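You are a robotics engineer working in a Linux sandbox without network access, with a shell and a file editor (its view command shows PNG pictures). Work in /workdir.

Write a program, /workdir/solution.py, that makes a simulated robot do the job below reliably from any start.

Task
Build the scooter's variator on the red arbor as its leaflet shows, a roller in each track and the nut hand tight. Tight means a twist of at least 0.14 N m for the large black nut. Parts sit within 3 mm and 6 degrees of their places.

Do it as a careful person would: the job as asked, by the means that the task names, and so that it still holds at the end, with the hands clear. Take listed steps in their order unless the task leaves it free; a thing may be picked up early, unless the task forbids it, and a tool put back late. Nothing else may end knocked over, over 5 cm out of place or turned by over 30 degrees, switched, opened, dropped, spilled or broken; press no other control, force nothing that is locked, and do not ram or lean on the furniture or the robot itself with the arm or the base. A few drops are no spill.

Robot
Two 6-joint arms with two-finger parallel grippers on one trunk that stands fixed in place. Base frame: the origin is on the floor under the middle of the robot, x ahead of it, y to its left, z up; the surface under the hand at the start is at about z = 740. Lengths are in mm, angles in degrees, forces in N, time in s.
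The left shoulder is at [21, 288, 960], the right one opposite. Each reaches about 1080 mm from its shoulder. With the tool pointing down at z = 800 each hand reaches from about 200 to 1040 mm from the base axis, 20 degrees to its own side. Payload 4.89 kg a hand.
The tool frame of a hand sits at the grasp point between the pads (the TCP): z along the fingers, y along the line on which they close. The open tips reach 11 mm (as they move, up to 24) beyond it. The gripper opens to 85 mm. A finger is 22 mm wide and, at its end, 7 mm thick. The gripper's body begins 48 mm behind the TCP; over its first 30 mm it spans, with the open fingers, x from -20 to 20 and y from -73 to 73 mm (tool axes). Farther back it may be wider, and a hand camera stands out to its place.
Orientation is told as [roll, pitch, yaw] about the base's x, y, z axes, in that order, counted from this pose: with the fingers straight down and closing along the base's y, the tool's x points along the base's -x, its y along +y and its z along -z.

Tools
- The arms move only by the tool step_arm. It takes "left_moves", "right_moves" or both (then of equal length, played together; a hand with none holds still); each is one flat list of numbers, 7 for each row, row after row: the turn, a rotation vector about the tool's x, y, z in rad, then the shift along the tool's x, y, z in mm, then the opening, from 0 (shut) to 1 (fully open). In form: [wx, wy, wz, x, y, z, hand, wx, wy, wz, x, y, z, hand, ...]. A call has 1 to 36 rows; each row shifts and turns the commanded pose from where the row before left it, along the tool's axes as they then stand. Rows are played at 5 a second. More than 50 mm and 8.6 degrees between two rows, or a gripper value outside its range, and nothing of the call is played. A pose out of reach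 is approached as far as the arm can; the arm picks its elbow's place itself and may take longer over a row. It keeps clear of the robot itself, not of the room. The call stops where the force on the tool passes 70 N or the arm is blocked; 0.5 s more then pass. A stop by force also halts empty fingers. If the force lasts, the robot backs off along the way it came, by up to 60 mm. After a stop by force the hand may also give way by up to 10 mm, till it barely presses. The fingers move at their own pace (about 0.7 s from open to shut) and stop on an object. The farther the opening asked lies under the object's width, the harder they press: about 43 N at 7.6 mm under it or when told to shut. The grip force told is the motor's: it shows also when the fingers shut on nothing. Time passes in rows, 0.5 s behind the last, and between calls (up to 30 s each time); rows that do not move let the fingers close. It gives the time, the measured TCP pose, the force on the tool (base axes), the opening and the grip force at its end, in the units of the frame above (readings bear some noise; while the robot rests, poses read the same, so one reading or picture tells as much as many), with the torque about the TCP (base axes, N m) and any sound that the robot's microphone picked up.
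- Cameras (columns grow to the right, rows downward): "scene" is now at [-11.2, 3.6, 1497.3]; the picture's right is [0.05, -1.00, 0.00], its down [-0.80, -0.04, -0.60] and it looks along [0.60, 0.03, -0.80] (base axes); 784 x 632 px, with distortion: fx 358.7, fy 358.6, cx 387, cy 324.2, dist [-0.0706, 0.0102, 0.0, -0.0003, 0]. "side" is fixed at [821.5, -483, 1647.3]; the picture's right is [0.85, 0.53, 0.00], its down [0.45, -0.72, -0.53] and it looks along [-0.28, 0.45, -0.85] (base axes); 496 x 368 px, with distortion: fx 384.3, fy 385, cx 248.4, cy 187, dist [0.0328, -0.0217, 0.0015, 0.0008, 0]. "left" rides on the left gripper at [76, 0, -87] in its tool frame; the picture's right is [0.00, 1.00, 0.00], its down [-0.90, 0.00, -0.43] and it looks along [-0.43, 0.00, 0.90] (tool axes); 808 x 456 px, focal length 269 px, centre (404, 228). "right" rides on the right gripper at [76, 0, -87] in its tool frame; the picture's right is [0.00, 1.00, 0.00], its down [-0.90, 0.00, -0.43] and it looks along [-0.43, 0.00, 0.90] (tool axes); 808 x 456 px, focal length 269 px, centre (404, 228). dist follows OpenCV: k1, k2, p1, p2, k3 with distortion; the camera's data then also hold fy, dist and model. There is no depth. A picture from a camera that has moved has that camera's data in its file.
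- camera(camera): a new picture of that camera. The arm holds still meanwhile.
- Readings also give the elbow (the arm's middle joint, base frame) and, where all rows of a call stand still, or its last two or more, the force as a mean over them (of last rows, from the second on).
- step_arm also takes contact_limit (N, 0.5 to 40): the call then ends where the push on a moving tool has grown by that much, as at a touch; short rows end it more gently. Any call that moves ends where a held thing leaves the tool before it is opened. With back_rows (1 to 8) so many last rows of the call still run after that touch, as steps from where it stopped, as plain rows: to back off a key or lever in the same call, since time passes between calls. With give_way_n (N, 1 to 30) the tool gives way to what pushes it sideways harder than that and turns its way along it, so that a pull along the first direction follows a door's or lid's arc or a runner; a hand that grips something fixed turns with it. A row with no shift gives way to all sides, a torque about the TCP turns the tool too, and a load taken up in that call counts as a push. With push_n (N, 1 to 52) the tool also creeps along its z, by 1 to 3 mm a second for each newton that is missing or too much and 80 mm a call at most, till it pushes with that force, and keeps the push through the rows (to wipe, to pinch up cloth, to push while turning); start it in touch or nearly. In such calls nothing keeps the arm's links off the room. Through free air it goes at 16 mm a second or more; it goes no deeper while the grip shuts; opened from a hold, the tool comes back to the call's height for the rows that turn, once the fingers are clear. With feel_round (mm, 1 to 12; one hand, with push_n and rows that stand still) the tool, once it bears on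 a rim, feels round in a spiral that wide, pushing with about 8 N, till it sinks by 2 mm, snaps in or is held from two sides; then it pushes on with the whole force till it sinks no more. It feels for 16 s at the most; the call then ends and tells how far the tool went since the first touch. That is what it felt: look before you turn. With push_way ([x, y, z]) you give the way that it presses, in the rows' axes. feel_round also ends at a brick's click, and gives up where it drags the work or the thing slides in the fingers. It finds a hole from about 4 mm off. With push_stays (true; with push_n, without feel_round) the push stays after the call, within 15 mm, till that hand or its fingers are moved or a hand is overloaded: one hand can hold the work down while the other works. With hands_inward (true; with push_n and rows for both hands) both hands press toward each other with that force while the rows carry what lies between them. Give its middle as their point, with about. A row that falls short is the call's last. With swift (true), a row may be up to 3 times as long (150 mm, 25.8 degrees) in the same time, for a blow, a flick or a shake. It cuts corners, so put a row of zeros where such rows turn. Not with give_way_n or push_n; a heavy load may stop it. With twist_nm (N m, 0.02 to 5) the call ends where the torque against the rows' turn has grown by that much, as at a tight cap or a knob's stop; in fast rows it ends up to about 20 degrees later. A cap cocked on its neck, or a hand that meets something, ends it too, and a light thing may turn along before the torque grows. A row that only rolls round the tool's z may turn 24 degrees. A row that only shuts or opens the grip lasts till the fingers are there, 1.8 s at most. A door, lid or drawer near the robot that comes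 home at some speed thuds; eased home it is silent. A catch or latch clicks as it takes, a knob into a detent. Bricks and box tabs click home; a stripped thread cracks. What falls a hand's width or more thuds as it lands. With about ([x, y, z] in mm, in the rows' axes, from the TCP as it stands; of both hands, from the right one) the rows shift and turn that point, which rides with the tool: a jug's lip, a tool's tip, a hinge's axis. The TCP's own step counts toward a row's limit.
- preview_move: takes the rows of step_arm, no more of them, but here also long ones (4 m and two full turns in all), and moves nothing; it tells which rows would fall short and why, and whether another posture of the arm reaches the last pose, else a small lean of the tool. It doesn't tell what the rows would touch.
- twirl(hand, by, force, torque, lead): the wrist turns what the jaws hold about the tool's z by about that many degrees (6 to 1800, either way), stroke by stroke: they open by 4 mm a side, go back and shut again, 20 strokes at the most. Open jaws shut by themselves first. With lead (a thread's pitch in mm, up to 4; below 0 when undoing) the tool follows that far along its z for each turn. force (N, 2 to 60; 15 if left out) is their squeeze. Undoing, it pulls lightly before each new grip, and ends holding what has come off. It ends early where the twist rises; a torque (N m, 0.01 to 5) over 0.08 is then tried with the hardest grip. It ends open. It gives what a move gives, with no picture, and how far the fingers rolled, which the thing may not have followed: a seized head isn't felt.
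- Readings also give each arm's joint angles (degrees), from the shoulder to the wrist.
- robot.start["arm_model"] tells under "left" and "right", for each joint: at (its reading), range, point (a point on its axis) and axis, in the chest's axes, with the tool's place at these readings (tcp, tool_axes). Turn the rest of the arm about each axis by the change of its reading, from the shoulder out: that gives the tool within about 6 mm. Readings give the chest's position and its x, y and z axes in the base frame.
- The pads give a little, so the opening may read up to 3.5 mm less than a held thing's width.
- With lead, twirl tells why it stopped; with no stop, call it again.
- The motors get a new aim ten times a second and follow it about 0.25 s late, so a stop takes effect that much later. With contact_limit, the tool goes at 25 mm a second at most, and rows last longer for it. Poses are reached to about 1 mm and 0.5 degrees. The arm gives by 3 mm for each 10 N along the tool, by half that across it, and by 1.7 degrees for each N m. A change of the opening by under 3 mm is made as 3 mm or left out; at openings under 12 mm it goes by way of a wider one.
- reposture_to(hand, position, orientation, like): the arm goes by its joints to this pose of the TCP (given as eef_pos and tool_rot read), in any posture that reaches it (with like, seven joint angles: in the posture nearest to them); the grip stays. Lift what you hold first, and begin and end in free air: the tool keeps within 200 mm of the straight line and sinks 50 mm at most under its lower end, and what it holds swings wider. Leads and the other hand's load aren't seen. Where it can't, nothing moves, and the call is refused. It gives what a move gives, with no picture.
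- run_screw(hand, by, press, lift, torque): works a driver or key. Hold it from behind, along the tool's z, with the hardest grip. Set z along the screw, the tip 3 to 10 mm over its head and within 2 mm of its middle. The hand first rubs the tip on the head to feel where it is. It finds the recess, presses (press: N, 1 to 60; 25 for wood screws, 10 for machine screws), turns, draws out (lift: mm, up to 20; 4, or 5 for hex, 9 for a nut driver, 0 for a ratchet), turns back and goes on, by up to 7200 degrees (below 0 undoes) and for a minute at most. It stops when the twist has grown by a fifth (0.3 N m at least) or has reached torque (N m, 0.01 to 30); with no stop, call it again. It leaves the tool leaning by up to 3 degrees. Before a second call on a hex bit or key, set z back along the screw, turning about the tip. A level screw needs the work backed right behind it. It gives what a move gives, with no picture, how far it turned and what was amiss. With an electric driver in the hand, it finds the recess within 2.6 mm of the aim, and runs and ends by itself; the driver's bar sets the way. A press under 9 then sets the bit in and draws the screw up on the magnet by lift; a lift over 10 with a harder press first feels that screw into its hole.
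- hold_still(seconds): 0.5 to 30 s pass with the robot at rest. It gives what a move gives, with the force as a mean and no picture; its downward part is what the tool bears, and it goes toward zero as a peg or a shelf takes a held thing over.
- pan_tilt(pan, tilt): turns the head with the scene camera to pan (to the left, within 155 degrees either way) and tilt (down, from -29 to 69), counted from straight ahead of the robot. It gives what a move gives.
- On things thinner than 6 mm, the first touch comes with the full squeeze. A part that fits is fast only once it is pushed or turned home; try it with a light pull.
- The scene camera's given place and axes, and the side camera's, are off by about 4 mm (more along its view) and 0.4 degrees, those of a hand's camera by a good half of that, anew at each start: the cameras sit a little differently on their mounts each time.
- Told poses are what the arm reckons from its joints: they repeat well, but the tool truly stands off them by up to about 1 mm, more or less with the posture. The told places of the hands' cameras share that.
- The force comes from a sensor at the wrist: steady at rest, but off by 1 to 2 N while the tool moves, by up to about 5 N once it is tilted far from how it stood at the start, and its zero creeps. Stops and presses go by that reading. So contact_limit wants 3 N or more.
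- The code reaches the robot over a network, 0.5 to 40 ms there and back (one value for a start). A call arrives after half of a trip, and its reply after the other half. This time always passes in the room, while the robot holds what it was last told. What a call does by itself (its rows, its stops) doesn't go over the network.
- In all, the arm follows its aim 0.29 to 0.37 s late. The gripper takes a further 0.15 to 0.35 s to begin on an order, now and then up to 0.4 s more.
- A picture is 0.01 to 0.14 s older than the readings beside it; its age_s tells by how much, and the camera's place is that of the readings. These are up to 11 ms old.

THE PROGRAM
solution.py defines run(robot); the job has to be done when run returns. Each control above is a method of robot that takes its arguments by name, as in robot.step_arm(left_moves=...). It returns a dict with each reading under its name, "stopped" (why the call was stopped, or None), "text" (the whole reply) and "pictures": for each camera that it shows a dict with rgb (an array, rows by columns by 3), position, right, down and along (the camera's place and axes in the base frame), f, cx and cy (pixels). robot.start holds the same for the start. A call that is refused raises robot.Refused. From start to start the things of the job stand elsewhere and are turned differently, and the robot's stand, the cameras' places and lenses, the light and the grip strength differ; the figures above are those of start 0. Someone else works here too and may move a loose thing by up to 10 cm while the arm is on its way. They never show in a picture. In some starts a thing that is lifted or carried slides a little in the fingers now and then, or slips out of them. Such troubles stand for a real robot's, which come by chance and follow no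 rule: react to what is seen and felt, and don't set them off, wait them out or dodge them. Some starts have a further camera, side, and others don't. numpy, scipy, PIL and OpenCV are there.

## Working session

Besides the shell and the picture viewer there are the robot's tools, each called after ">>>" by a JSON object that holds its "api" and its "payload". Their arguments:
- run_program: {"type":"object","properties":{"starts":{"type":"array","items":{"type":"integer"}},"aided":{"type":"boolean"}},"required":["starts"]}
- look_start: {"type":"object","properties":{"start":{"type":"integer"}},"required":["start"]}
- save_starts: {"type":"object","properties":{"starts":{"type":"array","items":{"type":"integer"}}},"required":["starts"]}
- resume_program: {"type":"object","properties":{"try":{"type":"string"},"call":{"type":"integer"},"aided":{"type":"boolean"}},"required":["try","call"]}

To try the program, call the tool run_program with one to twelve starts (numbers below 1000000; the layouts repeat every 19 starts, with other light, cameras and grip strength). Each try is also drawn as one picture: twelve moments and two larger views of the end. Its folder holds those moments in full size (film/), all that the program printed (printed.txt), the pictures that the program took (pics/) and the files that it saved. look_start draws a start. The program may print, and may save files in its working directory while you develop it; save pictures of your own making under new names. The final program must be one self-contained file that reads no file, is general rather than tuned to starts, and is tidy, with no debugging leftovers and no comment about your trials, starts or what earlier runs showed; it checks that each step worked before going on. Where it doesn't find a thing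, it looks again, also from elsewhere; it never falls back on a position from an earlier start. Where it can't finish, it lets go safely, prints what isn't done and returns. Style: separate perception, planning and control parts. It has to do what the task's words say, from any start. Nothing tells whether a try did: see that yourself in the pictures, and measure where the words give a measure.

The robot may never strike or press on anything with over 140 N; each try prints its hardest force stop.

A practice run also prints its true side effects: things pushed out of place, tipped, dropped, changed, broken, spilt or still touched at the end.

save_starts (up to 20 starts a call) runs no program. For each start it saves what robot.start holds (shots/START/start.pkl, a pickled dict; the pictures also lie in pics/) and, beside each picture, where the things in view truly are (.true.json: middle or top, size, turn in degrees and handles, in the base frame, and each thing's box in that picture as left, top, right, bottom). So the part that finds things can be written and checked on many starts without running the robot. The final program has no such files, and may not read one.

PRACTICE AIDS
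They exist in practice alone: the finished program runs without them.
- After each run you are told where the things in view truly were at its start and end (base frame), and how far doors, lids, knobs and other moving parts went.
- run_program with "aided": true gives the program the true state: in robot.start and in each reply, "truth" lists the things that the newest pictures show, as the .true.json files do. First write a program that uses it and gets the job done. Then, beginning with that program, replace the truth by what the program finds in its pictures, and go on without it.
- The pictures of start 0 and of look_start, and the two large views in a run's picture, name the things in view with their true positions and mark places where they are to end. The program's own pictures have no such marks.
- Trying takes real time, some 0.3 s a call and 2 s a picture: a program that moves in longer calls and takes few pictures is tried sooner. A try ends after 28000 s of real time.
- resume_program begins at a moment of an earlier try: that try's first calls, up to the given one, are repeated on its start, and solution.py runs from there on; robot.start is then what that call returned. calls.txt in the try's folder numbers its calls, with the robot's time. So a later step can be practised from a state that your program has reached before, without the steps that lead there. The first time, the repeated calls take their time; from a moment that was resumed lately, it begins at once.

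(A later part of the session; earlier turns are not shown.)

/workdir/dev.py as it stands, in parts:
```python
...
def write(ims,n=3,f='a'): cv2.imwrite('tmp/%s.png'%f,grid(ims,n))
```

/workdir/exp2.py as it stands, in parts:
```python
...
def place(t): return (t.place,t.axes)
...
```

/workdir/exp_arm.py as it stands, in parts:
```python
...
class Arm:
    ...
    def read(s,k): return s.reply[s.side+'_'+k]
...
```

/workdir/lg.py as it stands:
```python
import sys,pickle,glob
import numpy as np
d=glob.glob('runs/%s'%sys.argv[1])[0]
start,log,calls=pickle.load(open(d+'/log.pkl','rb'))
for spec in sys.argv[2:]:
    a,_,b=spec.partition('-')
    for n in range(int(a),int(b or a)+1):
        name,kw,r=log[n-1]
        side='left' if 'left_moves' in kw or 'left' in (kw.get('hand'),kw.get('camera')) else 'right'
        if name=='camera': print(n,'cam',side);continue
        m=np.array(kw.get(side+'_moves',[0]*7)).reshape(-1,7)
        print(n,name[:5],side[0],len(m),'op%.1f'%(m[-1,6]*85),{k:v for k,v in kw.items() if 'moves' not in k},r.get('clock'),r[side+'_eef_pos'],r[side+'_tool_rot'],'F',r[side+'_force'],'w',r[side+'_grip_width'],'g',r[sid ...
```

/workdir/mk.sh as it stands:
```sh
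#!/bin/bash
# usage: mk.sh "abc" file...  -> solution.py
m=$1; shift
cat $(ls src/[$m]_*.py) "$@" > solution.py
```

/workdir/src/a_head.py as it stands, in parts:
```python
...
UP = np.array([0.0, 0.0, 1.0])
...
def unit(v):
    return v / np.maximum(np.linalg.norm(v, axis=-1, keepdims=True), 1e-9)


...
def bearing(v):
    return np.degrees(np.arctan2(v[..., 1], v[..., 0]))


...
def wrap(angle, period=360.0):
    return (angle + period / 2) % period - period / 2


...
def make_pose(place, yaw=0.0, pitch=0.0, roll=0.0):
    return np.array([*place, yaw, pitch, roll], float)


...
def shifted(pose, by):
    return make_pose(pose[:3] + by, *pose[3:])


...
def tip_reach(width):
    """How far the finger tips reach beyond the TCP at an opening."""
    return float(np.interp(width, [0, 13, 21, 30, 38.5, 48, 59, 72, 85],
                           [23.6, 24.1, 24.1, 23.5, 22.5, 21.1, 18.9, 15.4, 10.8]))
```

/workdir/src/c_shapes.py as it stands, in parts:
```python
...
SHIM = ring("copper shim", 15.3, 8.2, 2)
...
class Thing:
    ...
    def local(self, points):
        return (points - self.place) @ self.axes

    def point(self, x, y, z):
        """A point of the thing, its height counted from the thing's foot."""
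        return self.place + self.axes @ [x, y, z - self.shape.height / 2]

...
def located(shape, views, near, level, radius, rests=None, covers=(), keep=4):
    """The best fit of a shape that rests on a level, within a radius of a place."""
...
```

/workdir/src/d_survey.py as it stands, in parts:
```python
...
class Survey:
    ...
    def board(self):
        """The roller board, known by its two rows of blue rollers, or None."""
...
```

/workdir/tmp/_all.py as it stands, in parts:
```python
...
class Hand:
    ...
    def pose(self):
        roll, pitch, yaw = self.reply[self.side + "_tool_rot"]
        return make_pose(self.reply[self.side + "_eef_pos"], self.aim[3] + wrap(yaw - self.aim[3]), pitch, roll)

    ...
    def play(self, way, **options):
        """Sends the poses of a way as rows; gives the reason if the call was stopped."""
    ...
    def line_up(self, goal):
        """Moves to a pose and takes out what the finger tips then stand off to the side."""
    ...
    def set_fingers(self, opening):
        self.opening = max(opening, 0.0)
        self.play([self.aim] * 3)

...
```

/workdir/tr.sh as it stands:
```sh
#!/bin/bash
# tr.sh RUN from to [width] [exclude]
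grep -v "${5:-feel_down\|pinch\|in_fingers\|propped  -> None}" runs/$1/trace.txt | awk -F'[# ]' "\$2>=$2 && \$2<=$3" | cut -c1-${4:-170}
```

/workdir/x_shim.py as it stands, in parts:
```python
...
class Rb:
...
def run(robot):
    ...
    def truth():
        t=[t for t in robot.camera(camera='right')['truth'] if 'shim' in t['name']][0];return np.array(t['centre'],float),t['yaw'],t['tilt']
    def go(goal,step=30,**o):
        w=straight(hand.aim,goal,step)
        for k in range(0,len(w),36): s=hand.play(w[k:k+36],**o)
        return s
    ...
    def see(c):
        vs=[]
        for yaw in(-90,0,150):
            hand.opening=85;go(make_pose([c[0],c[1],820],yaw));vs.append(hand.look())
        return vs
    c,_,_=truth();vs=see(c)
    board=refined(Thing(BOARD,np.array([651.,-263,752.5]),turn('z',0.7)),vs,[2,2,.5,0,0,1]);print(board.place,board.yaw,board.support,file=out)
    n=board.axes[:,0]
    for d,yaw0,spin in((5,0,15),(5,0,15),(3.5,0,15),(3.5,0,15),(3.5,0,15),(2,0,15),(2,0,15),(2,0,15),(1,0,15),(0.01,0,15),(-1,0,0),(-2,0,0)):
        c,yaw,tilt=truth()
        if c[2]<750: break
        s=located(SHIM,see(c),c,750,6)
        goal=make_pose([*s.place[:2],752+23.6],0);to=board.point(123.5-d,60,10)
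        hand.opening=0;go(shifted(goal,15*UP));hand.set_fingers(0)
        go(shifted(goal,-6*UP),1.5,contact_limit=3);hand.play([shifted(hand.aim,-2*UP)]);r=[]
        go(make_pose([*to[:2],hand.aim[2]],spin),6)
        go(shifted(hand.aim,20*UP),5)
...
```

```bash
cd /workdir && ./tr.sh 032_start111 384 462 200 zzzz | grep -v "feel_down \[757"; ./tr.sh 032_start115 306 410 200 zzzz | grep -v "feel_down \[757";  python3 lg.py 032_start111 398-404 | cut -c1-220; cat t33.py
```

```text
#384   examine [[652.7, -114.2, 739.8]] -> <shim [652.8, -114.2, 740.3] y-2.4 l0.0 s0.79> 
#384   sliding_way  -> [[[511.4, -117.5, 740.0] [272.4, -117.5, 740.0]] [240.4, -117.9, 740.0] [-1.0, -0.0, 0.0]] 
#384 slide [<shim [652.8, -114.2, 740.3] y71.0 l0.0 s0.79> [511.4, -117.5, 740.0]]
#388   feel_down [760.6] -> 5.3 [652.1, -114.7, 765.9, 90.0, 0.1, 0.1] F[0.2, 0.8, 0.9] w0.0
#397   examine [[511.4, -117.5, 740.3]] -> <shim [526.5, -117.6, 739.5] y-5.3 l0.1 s0.79 ~pper shim[-0.5, -0.6, -1.5] y162 t180> 
#397 slide [<shim [526.5, -117.6, 739.5] y82.2 l0.1 s0.79 ~pper shim[-0.5, -0.6, -1.5] y162 t180> [272.4, -117.5, 740.0]]
#400   feel_down [760.6] -> 5.3 [526.5, -118.7, 765.9, 30.1, 0.1, 0.0] F[1.0, 1.1, 0.2] w0.0
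#410   propped  -> None 
#410   examine [[272.4, -117.5, 739.5]] -> None 
#410 SETBACK the copper shim is not where it was
#410 survey_table []
#456   examine [[300.0, -120.0]] -> <shim [291.6, -115.5, 739.5] y-2.7 l0.0 s0.77 ~pper shim[-0.4, 1.5, -1.5] y160 t180> 
#462   examine [[291.6, -115.5, 739.5]] -> <shim [291.7, -115.8, 739.4] y-6.2 l0.0 s0.80 ~pper shim[-0.3, 1.2, -1.6] y160 t180> 
#462   sliding_way  -> [[[271.8, -120.5, 740.0]] [239.8, -120.8, 740.0] [-1.0, -0.0, 0.0]] 
#462 slide [<shim [291.7, -115.8, 739.4] y86.7 l0.0 s0.80 ~pper shim[-0.3, 1.2, -1.6] y160 t180> [271.8, -120.5, 740.0]]
#306   examine [[705.7, -144.7, 741.4]] -> <shim [705.8, -144.8, 740.8] y-3.2 l0.1 s0.69 ~pper shim[0.8, 0.2, -0.2] y-10 t180> 
#306   sliding_way  -> [[[547.0, -147.8, 740.0] [531.8, -118.0, 740.0] [292.8, -118.0, 740.0]] [260.8, -117.0, 740.0] [-1.0, 0.0, 0.0]] 
#306 slide [<shim [705.8, -144.8, 740.8] y117.4 l0.1 s0.69 ~pper shim[0.8, 0.2, -0.2] y-10 t180> [547.0, -147.8, 740.0]]
#311   feel_down [760.6] -> 6.2 [705.7, -144.3, 766.8, 90.1, 0.1, 0.1] F[-0.2, 0.5, 0.6] w0.0
#321   examine [[547.0, -147.8, 740.8]] -> <shim [560.7, -146.5, 740.8] y-5.8 l0.0 s0.74 ~pper shim[0.7, 0.5, -0.2] y-9 t180> 
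#321 slide [<shim [560.7, -146.5, 740.8] y27.5 l0.0 s0.74 ~pper shim[0.7, 0.5, -0.2] y-9 t180> [531.8, -118.0, 740.0]]
#325   feel_down [760.6] -> 5.9 [560.6, -146.0, 766.5, -39.8, 0.0, 0.1] F[-1.1, 0.0, 1.4] w0.0
#334   examine [[531.8, -118.0, 740.8]] -> <shim [535.2, -126.2, 741.0] y-2.4 l0.1 s0.74 ~pper shim[0.2, -0.2, -0.0] y-18 t180> 
#334 slide [<shim [535.2, -126.2, 741.0] y49.4 l0.1 s0.74 ~pper shim[0.2, -0.2, -0.0] y-18 t180> [292.8, -118.0, 740.0]]
#337   feel_down [760.6] -> 6.0 [534.9, -125.7, 766.6, 0.2, 0.1, 0.0] F[-1.0, 0.3, 0.8] w0.0
#346   propped  -> None 
#346   examine [[292.8, -118.0, 741.0]] -> None 
#346 SETBACK the copper shim is not where it was
#346 survey_table []
#393   propped  -> None 
#393   examine [[684.0, -68.0]] -> None 
#401   examine [[306.0, -110.0]] -> <shim [309.0, -116.1, 740.0] y-4.1 l0.0 s0.78 ~pper shim[-1.0, 0.9, -1.0] y-10 t180> 
#407   examine [[309.0, -116.1, 740.0]] -> <shim [309.1, -116.1, 739.8] y4.7 l0.0 s0.78 ~pper shim[-0.9, 0.9, -1.2] y-10 t180> 
#407   sliding_way  -> [[[292.9, -114.6, 740.0]] [260.9, -113.8, 740.0] [-1.0, 0.0, 0.0]] 
#407 slide [<shim [309.1, -116.1, 739.8] y152.7 l0.0 s0.78 ~pper shim[-0.9, 0.9, -1.2] y-10 t180> [292.9, -114.6, 740.0]]
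398 step_ r 8 op0.0 {} 659.5 [526.2, -118.8, 780.7] [0.0, 0.1, 30.2] F [0.3, 1.4, -0.4] w 0.0 g 18.3  
399 step_ r 3 op0.0 {} 660.8 [526.3, -118.7, 780.9] [0.0, 0.1, 30.1] F [0.4, 1.2, -0.2] w 0.0 g 18.3  
400 step_ r 14 op0.0 {'contact_limit': 3} 664.0 [526.5, -118.7, 765.9] [0.0, 0.1, 30.1] F [1.0, 1.1, 0.2] w 0.0 g 14.3 stopped in row 13 (right hand): the force on the tool changed by as much as was asked; the 
401 step_ r 36 op0.0 {'contact_limit': 20} 674.3 [288.4, -119.4, 765.9] [-0.1, -0.1, 30.1] F [3.0, 0.4, 6.2] w 0.0 g 14.5  
402 step_ r 2 op0.0 {'contact_limit': 20} 675.6 [275.4, -119.4, 765.8] [-0.1, -0.1, 30.1] F [3.4, 1.5, 4.5] w 0.0 g 14.1  
403 step_ r 2 op0.0 {} 676.7 [274.2, -119.5, 788.2] [0.0, 0.1, 30.1] F [0.4, 1.4, -0.7] w 0.0 g 18.3  
404 step_ r 1 op0.0 {} 677.6 [274.2, -119.6, 805.6] [0.0, 0.1, 30.1] F [1.2, 0.9, -1.1] w 0.0 g 18.2  
# history of things near a place:  t33.py RUN name x y
import sys,pickle,numpy as np
start,log,_=pickle.load(open('runs/%s/log.pkl'%sys.argv[1],'rb'));p=np.array(sys.argv[3:5],float);last=None;ln=0
for n,(name,kw,r) in enumerate(log):
    for t in r.get('truth') or []:
        if sys.argv[2] in t['name'] and np.linalg.norm(t['centre'][:2]-p)<50:
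            s=(t['centre'],t['tilt'])
            if s!=last: print(ln,'->',n+1,s)
            last=s;ln=n+1
```

```bash
cd /workdir
python3 - <<'E'
s=open('x_shim.py').read()
i=s.index("    for d,yaw0,spin in")
s=s[:i]+'''    def push(s,to,press,op=38):
        way=unit((to-s.place)*[1,1,0]);yaw=wrap(bearing(way)+90,180)
        goal=make_pose([*s.place[:2],751+tip_reach(op)],yaw)
        hand.opening=op;go(shifted(goal,15*UP));hand.set_fingers(op);hand.line_up(shifted(goal,8*UP))
        go(shifted(goal,-6*UP),1.5,contact_limit=3);hand.play([shifted(hand.aim,-press*UP)]);r=[st()]
        end=make_pose([*(to+way*(hand.width-28.6)/2)[:2],hand.aim[2]],yaw)
        r.append(go(end,7,contact_limit=20)[:60]+st()+str(hand.reply['right_force'])+str((hand.pose-end).round(1)))
        go(shifted(end,-3*way));go(shifted(hand.aim,20*UP),10)
        return r
    for d,side,press in((2.5,-12,1.5),(2.5,-25,1.0),(2.5,-8,0.5),(2.5,-18,1.5),(2,-30,1),(3,-11,1),(3.5,-15,1),(2.5,-22,1)):
        c,yaw,tilt=truth()
        if c[2]<750: break
        s=located(SHIM,see(c),c,750,6)
        mid=board.point(123.5-32,40+side,10)
        r=push(s,mid,press);s=located(SHIM,see(mid),mid,750,8);r.append('miss %s %s\\n  '%((s.place-mid).round(1),truth()))
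        to=board.point(123.5-d,board.local(s.place)[1],10)
        r+=push(s,to,press)
        s=located(SHIM,see(to),to,750,8);dd=123.5-board.local(s.place)[0]
        r.append('d %.1f miss %s %s\\n  '%(dd,(s.place-to).round(1),truth()))
        if s.support>.55:
            goal=make_pose(s.place+n*(dd+11.8)+UP*(23.5-4.5),board.yaw)
            for more in range(6):
                hand.opening=40;go(shifted(goal,11*UP));hand.line_up(shifted(goal,8*UP))
                go(goal,1.5,contact_limit=3)
                if hand.pose[2]<goal[2]+1.3: break
                goal=shifted(goal,n*0.6)
            r.append('clear %.1f '%(board.local(hand.pose[:3])[0]-123.5)+st())
            hand.set_fingers(23);r.append(st())
            r.append(go(shifted(goal,15*UP),8)[:18]+st());c2=truth();r.append(str(c2))
            if c2[0][2]>756:
                go(shifted(hand.aim,[0,0,20]));go(shifted(hand.aim,[0,60,20]));go(shifted(hand.aim,[0,-60,-20]));r.append('UP '+st()+str(truth()))
                goal=make_pose([*board.point(123.5-2,45,0)[:2],goal[2]],board.yaw)
                go(shifted(goal,25*UP));go(shifted(goal,4*UP),4)
            hand.set_fingers(45);go(shifted(hand.aim,30*UP))
        print(d,press,' | '.join(r),file=out,flush=True)
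'''
open('x_shim.py','w').write(s)
E
./mk.sh a-g x_shim.py; cat runs/031*/printed.txt | tail -3
```

```text
(no output)
```

>>> {"api": "resume_program", "payload": {"try": "028_start111", "call": 280, "aided": true}}

```text
start 111: the program ran to its end; ended at 1191 s after 490 calls; force stops 0; side effects: none; picture: runs/033_start111/film.png
truly, at the start (base frame, mm): vaned pulley face middle [498.0, 125.0, 757.0], turned -108.0 degrees; ribbed roller cup middle [528.0, 353.0, 760.0], turned 42.0 degrees; notched ramp plate middle [669.0, 135.0, 746.0], turned 10.0 degrees; starter gear middle [731.0, 337.0, 745.0], turned -178.0 degrees; wide copper shim middle [733.0, -187.0, 760.0], turned -89.0 degrees; steel drive sleeve middle [746.0, -102.0, 755.0], turned 78.0 degrees; gold washer middle [734.0, -290.0, 760.0], turned -89.0 degrees; blue roller weight middle [555.0, -194.0, 759.0], turned 1.0 degrees; blue roller weight middle [556.0, -264.0, 759.0], turned 1.0 degrees; blue roller weight middle [557.0, -334.0, 759.0], turned 1.0 degrees; blue roller weight middle [605.0, -194.0, 759.0], turned 1.0 degrees; blue roller weight middle [606.0, -264.0, 759.0], turned 1.0 degrees; blue roller weight middle [607.0, -334.0, 759.0], turned 1.0 degrees; cream slide piece middle [433.0, -23.0, 749.0], turned 71.0 degrees; cream slide piece middle [759.0, 50.0, 749.0], turned 86.0 degrees; cream slide piece middle [733.0, -3.0, 749.0], turned 6.0 degrees
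truly, at the end (base frame, mm): vaned pulley face middle [604.0, -29.0, 793.0], turned -97.0 degrees; ribbed roller cup middle [528.0, 353.0, 760.0], turned 42.0 degrees; notched ramp plate middle [669.0, 135.0, 746.0], turned 10.0 degrees; starter gear middle [731.0, 337.0, 745.0], turned -178.0 degrees; wide copper shim middle [758.0, -217.0, 751.0], turned -67.0 degrees; steel drive sleeve middle [746.0, -102.0, 755.0], turned 78.0 degrees; gold washer middle [731.0, -296.0, 760.0], turned -90.0 degrees; blue roller weight middle [553.0, -198.0, 759.0], turned 0.0 degrees; blue roller weight middle [553.0, -268.0, 759.0], turned 0.0 degrees; blue roller weight middle [553.0, -338.0, 759.0], turned 0.0 degrees; blue roller weight middle [603.0, -198.0, 759.0], turned 0.0 degrees; blue roller weight middle [603.0, -268.0, 759.0], turned 0.0 degrees; blue roller weight middle [603.0, -338.0, 759.0], turned 0.0 degrees; cream slide piece middle [433.0, -23.0, 749.0], turned 71.0 degrees; cream slide piece middle [759.0, 50.0, 749.0], turned 86.0 degrees; cream slide piece middle [733.0, -3.0, 749.0], turned 6.0 degrees
```

```bash
cd /workdir && cat runs/033*/res.txt | cut -c1-330
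```

```text
[ 650.2883227  -263.02114578  752.10421535] 0.5835424590138126 0.61437564499484
2.5 1.5 z772.6 F2.4 w38.4 g0.1 | z772.6 F3.7 w38.4 g0.6[1.2, 3.5, 3.7][-0.2  0.8  1.5 -0.2  0.1  0.3] | miss [ 1.9 -1.2  0.5] (array([ 744., -235.,  751.]), -39.0, 180)
   | z772.8 F3.4 w37.5 g0.2 | z772.8 F1.2 w38.1 g0.8[-1.3, 0.8, 1.2][-0.5  0.5  1.5  0.1  0.  -0.1] | d 2.8 miss [-0.4  1.2  0.6] (array([ 771., -234.,  751.]), -33.0, 180)
   | clear 12.3 z769.2 F0.2 w40.0 g0.1 | z769.2 F-0.1 w22.7 g0.1 | z784.4 F-0.4 w22.7 g0.0 | (array([ 764., -233.,  751.]), -54.0, 180)
2.5 1.0 z772.5 F3.0 w38.4 g0.3 | z772.7 F2.8 w38.4 g0.1[3.4, 1.9, 2.8][ 1.   0.6  1.1 -0.2  0.   0. ] | miss [-0.3 -1.   0.5] (array([ 742., -248.,  751.]), -49.0, 180)
   | z772.9 F2.2 w38.1 g0.0 | z772.7 F2.5 w38.4 g1.5[-0.9, 1.2, 2.5][-0.5 -0.3  0.8 -0.3  0.   0. ] | d 3.0 miss [-0.4 -1.4  0.9] (array([ 771., -249.,  751.]), -56.0, 180)
   | clear 12.2 z768.9 F-0.4 w40.3 g0.2 | z769.0 F-0.6 w23.2 g0.1 | z783.8 F-0.8 w23.2 g0.1 | (array([ 762., -249.,  751.]), -44.0, 180)
2.5 0.5 z772.9 F-0.3 w38.4 g0.4 | z772.6 F1.7 w38.9 g0.0[2.9, -1.7, 1.7][ 0.2 -0.9  0.2 -0.3 -0.1 -0.3] | miss [-0.4  0.9  0.5] (array([ 742., -229.,  751.]), -45.0, 180)
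   | z772.7 F-0.8 w38.1 g0.0 | z772.8 F0.0 w38.1 g0.0[-0.2, 1.0, 0.0][-0.5  0.3  0.6 -0.2  0.   0.1] | d 2.8 miss [-0.3 -0.3  0.9] (array([ 771., -229.,  751.]), -45.0, 180)
   | clear 12.4 z770.1 F-0.5 w40.3 g0.0 | z770.1 F-0.9 w23.2 g0.0 | z785.0 F-0.7 w23.2 g0.1 | (array([ 764., -229.,  751.]), -43.0, 180)
2.5 1.5 z772.6 F2.4 w38.1 g0.1 | z772.3 F4.3 w38.4 g1.0[3.4, 2.4, 4.3][ 0.6  1.   1.2 -0.3  0.   0.3] | miss [-1.1 -0.4  0.4] (array([ 741., -240.,  751.]), -41.0, 180)
   | z772.7 F1.8 w38.1 g0.3 | z772.5 F1.8 w38.4 g1.5[-1.5, 1.7, 1.8][ 0.1 -0.2  1.3 -0.1 -0.1 -0.1] | d 2.6 miss [-0.1  1.   0.9] (array([ 771., -239.,  751.]), -36.0, 180)
   | clear 11.2 z769.2 F-0.7 w40.0 g0.1 | z769.2 F-0.8 w22.7 g0.0 | z784.1 F-1.5 w22.7 g0.0 | (array([ 761., -238.,  751.]), -54.0, 180)
2 1 z772.7 F1.8 w38.1 g0.1 | z772.7 F2.5 w38.1 g0.6[2.3, 2.8, 2.5][ 0.5  0.4  1.  -0.3  0.   0.2] | miss [-1.  -0.4  0.7] (array([ 741., -253.,  751.]), -54.0, 180)
   | z772.6 F2.2 w38.1 g0.2 | z772.4 F2.8 w38.4 g0.8[-1.5, 1.2, 2.8][-0.5 -0.7  0.8 -0.6  0.  -0.1] | d 3.2 miss [-1.1 -2.6  0.7] (array([ 771., -255.,  751.]), -66.0, 180)
   | clear 12.1 z769.5 F-0.5 w39.5 g0.1 | z769.6 F-0.7 w28.3 g18.7 | z783.8 F-1.7 w28.3 g18.3 | (array([ 771., -255.,  765.]), -66.0, 180) | UP z804.2 F-1.0 w28.3 g17.9(array([ 771., -256.,  785.]), -66.0, 180)
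3 1 z772.6 F2.6 w38.4 g0.5 | z772.5 F3.3 w38.9 g0.2[1.5, 2.7, 3.3][ 0.3  0.7  0.9 -0.4  0.   0.3] | miss [-0.8  0.9  0.3] (array([ 741., -232.,  751.]), -69.0, 180)
   | z772.6 F2.3 w38.4 g0.0 | z772.6 F2.2 w39.2 g0.7[-1.0, 0.9, 2.2][-0.5  0.4  1.  -0.3  0.  -0.4] | d 4.2 miss [-1.2  0.7  0.9] (array([ 770., -231.,  751.]), -64.0, 180)
   | clear 11.9 z769.2 F-0.8 w40.0 g0.1 | z769.2 F-0.8 w28.3 g18.1 | z784.3 F-1.1 w28.3 g18.8 | (array([ 770., -231.,  766.]), -64.0, 180) | UP z804.2 F-0.7 w28.3 g17.9(array([ 770., -232.,  786.]), -64.0, 180)
3.5 1 z772.7 F2.7 w38.4 g0.2 | z772.5 F2.8 w38.4 g0.1[0.7, 3.3, 2.8][-0.5  0.3  0.8 -0.2  0.   0.3] | miss [-1.1 -3.3  0.5] (array([ 741., -240.,  751.]), -56.0, 180)
   | z772.5 F2.3 w38.1 g0.1 | z772.3 F2.6 w38.9 g1.7[-1.6, 1.2, 2.6][ 0.5 -0.5  0.7 -0.2  0.  -0.3] | d 4.1 miss [-0.6 -2.2  0.8] (array([ 770., -242.,  751.]), -67.0, 180)
   | clear 11.3 z769.4 F0.0 w40.0 g0.0 | z769.5 F0.1 w28.3 g17.6 | z784.1 F-1.1 w28.3 g18.3 | (array([ 770., -242.,  766.]), -67.0, 180) | UP z804.8 F-0.2 w28.3 g18.2(array([ 770., -243.,  786.]), -67.0, 180)
2.5 1 z772.7 F2.5 w38.1 g0.3 | z772.6 F3.7 w38.4 g0.4[0.5, 4.3, 3.7][-0.5 -0.5  0.9 -0.5  0.   0.2] | miss [-0.  -4.   0.4] (array([ 742., -248.,  751.]), -54.0, 180)
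   | z772.6 F2.3 w38.1 g0.1 | z772.4 F3.4 w38.9 g1.5[-1.8, 1.2, 3.4][-0.2 -0.8  0.8 -0.6  0.  -0.3] | d 3.4 miss [-0.9 -2.   0.6] (array([ 771., -250.,  751.]), -67.0, 180)
   | clear 11.3 z769.0 F0.0 w40.3 g0.1 | z769.1 F-0.1 w28.3 g18.2 | z784.0 F-0.7 w28.3 g18.4 | (array([ 771., -250.,  766.]), -67.0, 180) | UP z804.4 F-0.2 w28.3 g18.1(array([ 771., -250.,  786.]), -67.0, 180)
```

```bash
cd /workdir && cat ed.py && cat dev_tail.py
```

```text
class F:
    def __init__(s,k):
        import glob
        s.n=glob.glob('src/%s_*.py'%k)[0] if len(k)==1 else k
    @property
    def t(s): return open(s.n).read()
    def rep(s,a,b):
        t=s.t;assert t.count(a)==1,(t.count(a),a);open(s.n,'w').write(t.replace(a,b));return s
    def between(s,a,b,new):
        t=s.t;assert t.count(a)==1,(t.count(a),a);i=t.index(a);j=t.index(b,i+1) if b else len(t);open(s.n,'w').write(t[:i]+new+t[j:]);return s
A,B,C,D,E,H,G=(F(k) for k in 'abcdefg');T=F('dev_tail.py')


# ---- development only
import pickle, time, traceback, sys
np.set_printoptions(suppress=True,legacy='1.25',linewidth=200)
SPENT={};CALLS=[];LOG=[];TRACE=[];TRUTH={}
def note(*a): TRACE.append('#%d '%len(LOG)+' '.join(str(x) for x in a))
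class Recorder:
    def __init__(s,robot): s.robot=robot;s.start=robot.start;s.Refused=robot.Refused
    def __getattr__(s,name):
        def call(**kw):
            t0=time.time();r=getattr(s.robot,name)(**kw);SPENT[name]=SPENT.get(name,0)+time.time()-t0
            q={k:v for k,v in r.items() if k not in('text','pictures','arm_model')}
            if name=='camera': q['pictures']={k:{**p,'rgb':None} for k,p in r['pictures'].items()};TRUTH['now']=r.get('truth') or []
            else: q.pop('truth',None)
            LOG.append((name,kw,q))
            if r.get('stopped') and 'as much as was asked' not in r['stopped']: note('  STOP',r['stopped'][:110])
            return r
        return call
def show(x,truth=True):
    if isinstance(x,Thing):
        t=min(TRUTH.get('now') or [None],key=lambda t:t and np.linalg.norm(t['centre']-x.place))
        tt=''
        if truth and t and np.linalg.norm(t['centre']-x.place)<25: tt=' ~%s%s y%d t%d'%(t['name'][-9:],(x.place-t['centre']).round(1).tolist(),t['yaw'],t['tilt'])
        return '<%s %s y%.1f l%.1f s%.2f%s>'%(x.shape.name.split()[-1],x.place.round(1).tolist(),x.yaw,x.lean,x.support,tt)
    if isinstance(x,Grasp): return '{%s %s w%.0f/%.0f c%.1f f%d}'%(x.side[0],x.pose.round(1).tolist()[:5],x.width,x.opening,x.cost,x.flip)
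    if isinstance(x,Shape): return x.name.split()[-1]
    if isinstance(x,np.ndarray): return str(x.round(1).tolist())
    if isinstance(x,(list,tuple)): return '['+' '.join(show(y) for y in x)+']'
    if isinstance(x,float): return '%.1f'%x
    if isinstance(x,(View,Job,Hand,Stack)): return ''
    return str(x)
def traced(owner,name,args=True,extra=None):
    f=owner[name] if isinstance(owner,dict) else getattr(owner,name)
    def g(*a,**k):
        if args=='before': note(name,show(a[1:]))
        r=f(*a,**k)
        if args!='before': note(' ',name,show(a[1:2]) if args else '','->',show(r),extra(r,*a) if extra else '')
        return r
    if isinstance(owner,dict): owner[name]=g
    else: setattr(owner,name,g)
G=globals()
for n in('do_step','pick','put_down','survey_table'): traced(Job,n,'before')
traced(Job,'examine');traced(Job,'check_hold',False,lambda r,j:show(j.hand.held))
traced(Job,'find_fixtures',False,lambda r,j:show([*j.stack.arbors.values(),j.board,*j.loose])+show([h.mount for h in j.hands.values()]))
traced(Hand,'feel_down',True,lambda r,h,*a:'%s F%s w%.1f'%(show(h.pose),h.reply[h.side+'_force'],h.width))
traced(Hand,'pinch',True,lambda r,h,*a:'%s w%.1f g%.1f F%s'%(a,h.width,h.reply[h.side+'_grip_force'],h.reply[h.side+'_force']) if not r else '')
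traced(Hand,'twirl',True,lambda r,h,*a:'%s %s'%(show(h.pose),h.reply.get('fingers rolled')))
traced(G,'in_fingers',False,lambda r,t,v,*a:'w%.1f in tool %s'%(v.width,show(r.seen_from(v.pose).place)))
traced(G,'read_stack',False,lambda r,st,shape,vs,side:show(st.parts[shape]+(st.parts[CUP] if shape is ROLLER else st.parts[PLATE] if shape is SLIDE else [])))
_look=Hand.look
def look(s):
    v=_look(s);v.tag=(len(LOG),s.side,v.pose,v.width);v.hand=s;return v
Hand.look=look
def plain(x):
    if isinstance(x,View): return ('#view',*x.tag,x.hand.mount,x.hand.wood_hue)
    if isinstance(x,Thing): return ('#thing',x.shape.name,x.place,x.axes,x.support,x.evidence)
    if isinstance(x,Shape): return ('#shape',x.name)
    if isinstance(x,Stack): return ('#stack',plain(list(x.arbors.values())),plain(x.things[1:]))
    if isinstance(x,Survey): return None
    if isinstance(x,(list,tuple)): return [plain(y) for y in x]
    return x
def kept(name):
    f=G[name]
    def g(*a,**k):
        p=plain(a);r=f(*a,**k);CALLS.append((len(LOG),name,p,{n:plain(v) for n,v in k.items()},plain(r)));return r
    G[name]=g
traced(G,'stray_on_stack',False);traced(G,'sliding_way',False);traced(Job,'feel_for_edge',False);traced(Job,'slide','before')
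traced(G,'propped',False);traced(G,'caught_on_post',False);traced(Survey,'fallen_part')
for n in('caught_on_post','stray_on_stack','propped','recognised','in_fingers','still_in_fingers','read_stack'): kept(n)
_sv=Survey.__init__
def _svi(s,views): _sv(s,views);CALLS.append((len(LOG),'Survey',[plain(views)],{},None))
Survey.__init__=_svi
_init=Setback.__init__
def _noted(s,*a): note('SETBACK',*a);_init(s,*a)
Setback.__init__=_noted
_run=run
def run(robot):
    t0=time.time();c0=time.process_time()
    try: _run(Recorder(robot))
    except Exception: print(traceback.format_exc()[-150:]);note(traceback.format_exc())
    finally:
        open('trace.txt','w').write('\n'.join(TRACE)+'\n')
        pickle.dump(({k:v for k,v in robot.start.items() if k!='pictures'},LOG,CALLS),open('log.pkl','wb'))
        print('calls',len(LOG),'real %.0f cpu %.0f'%(time.time()-t0,time.process_time()-c0),{k[:3]:round(v) for k,v in SPENT.items()},'setbacks',sum('SETBACK' in l for l in TRACE))
```

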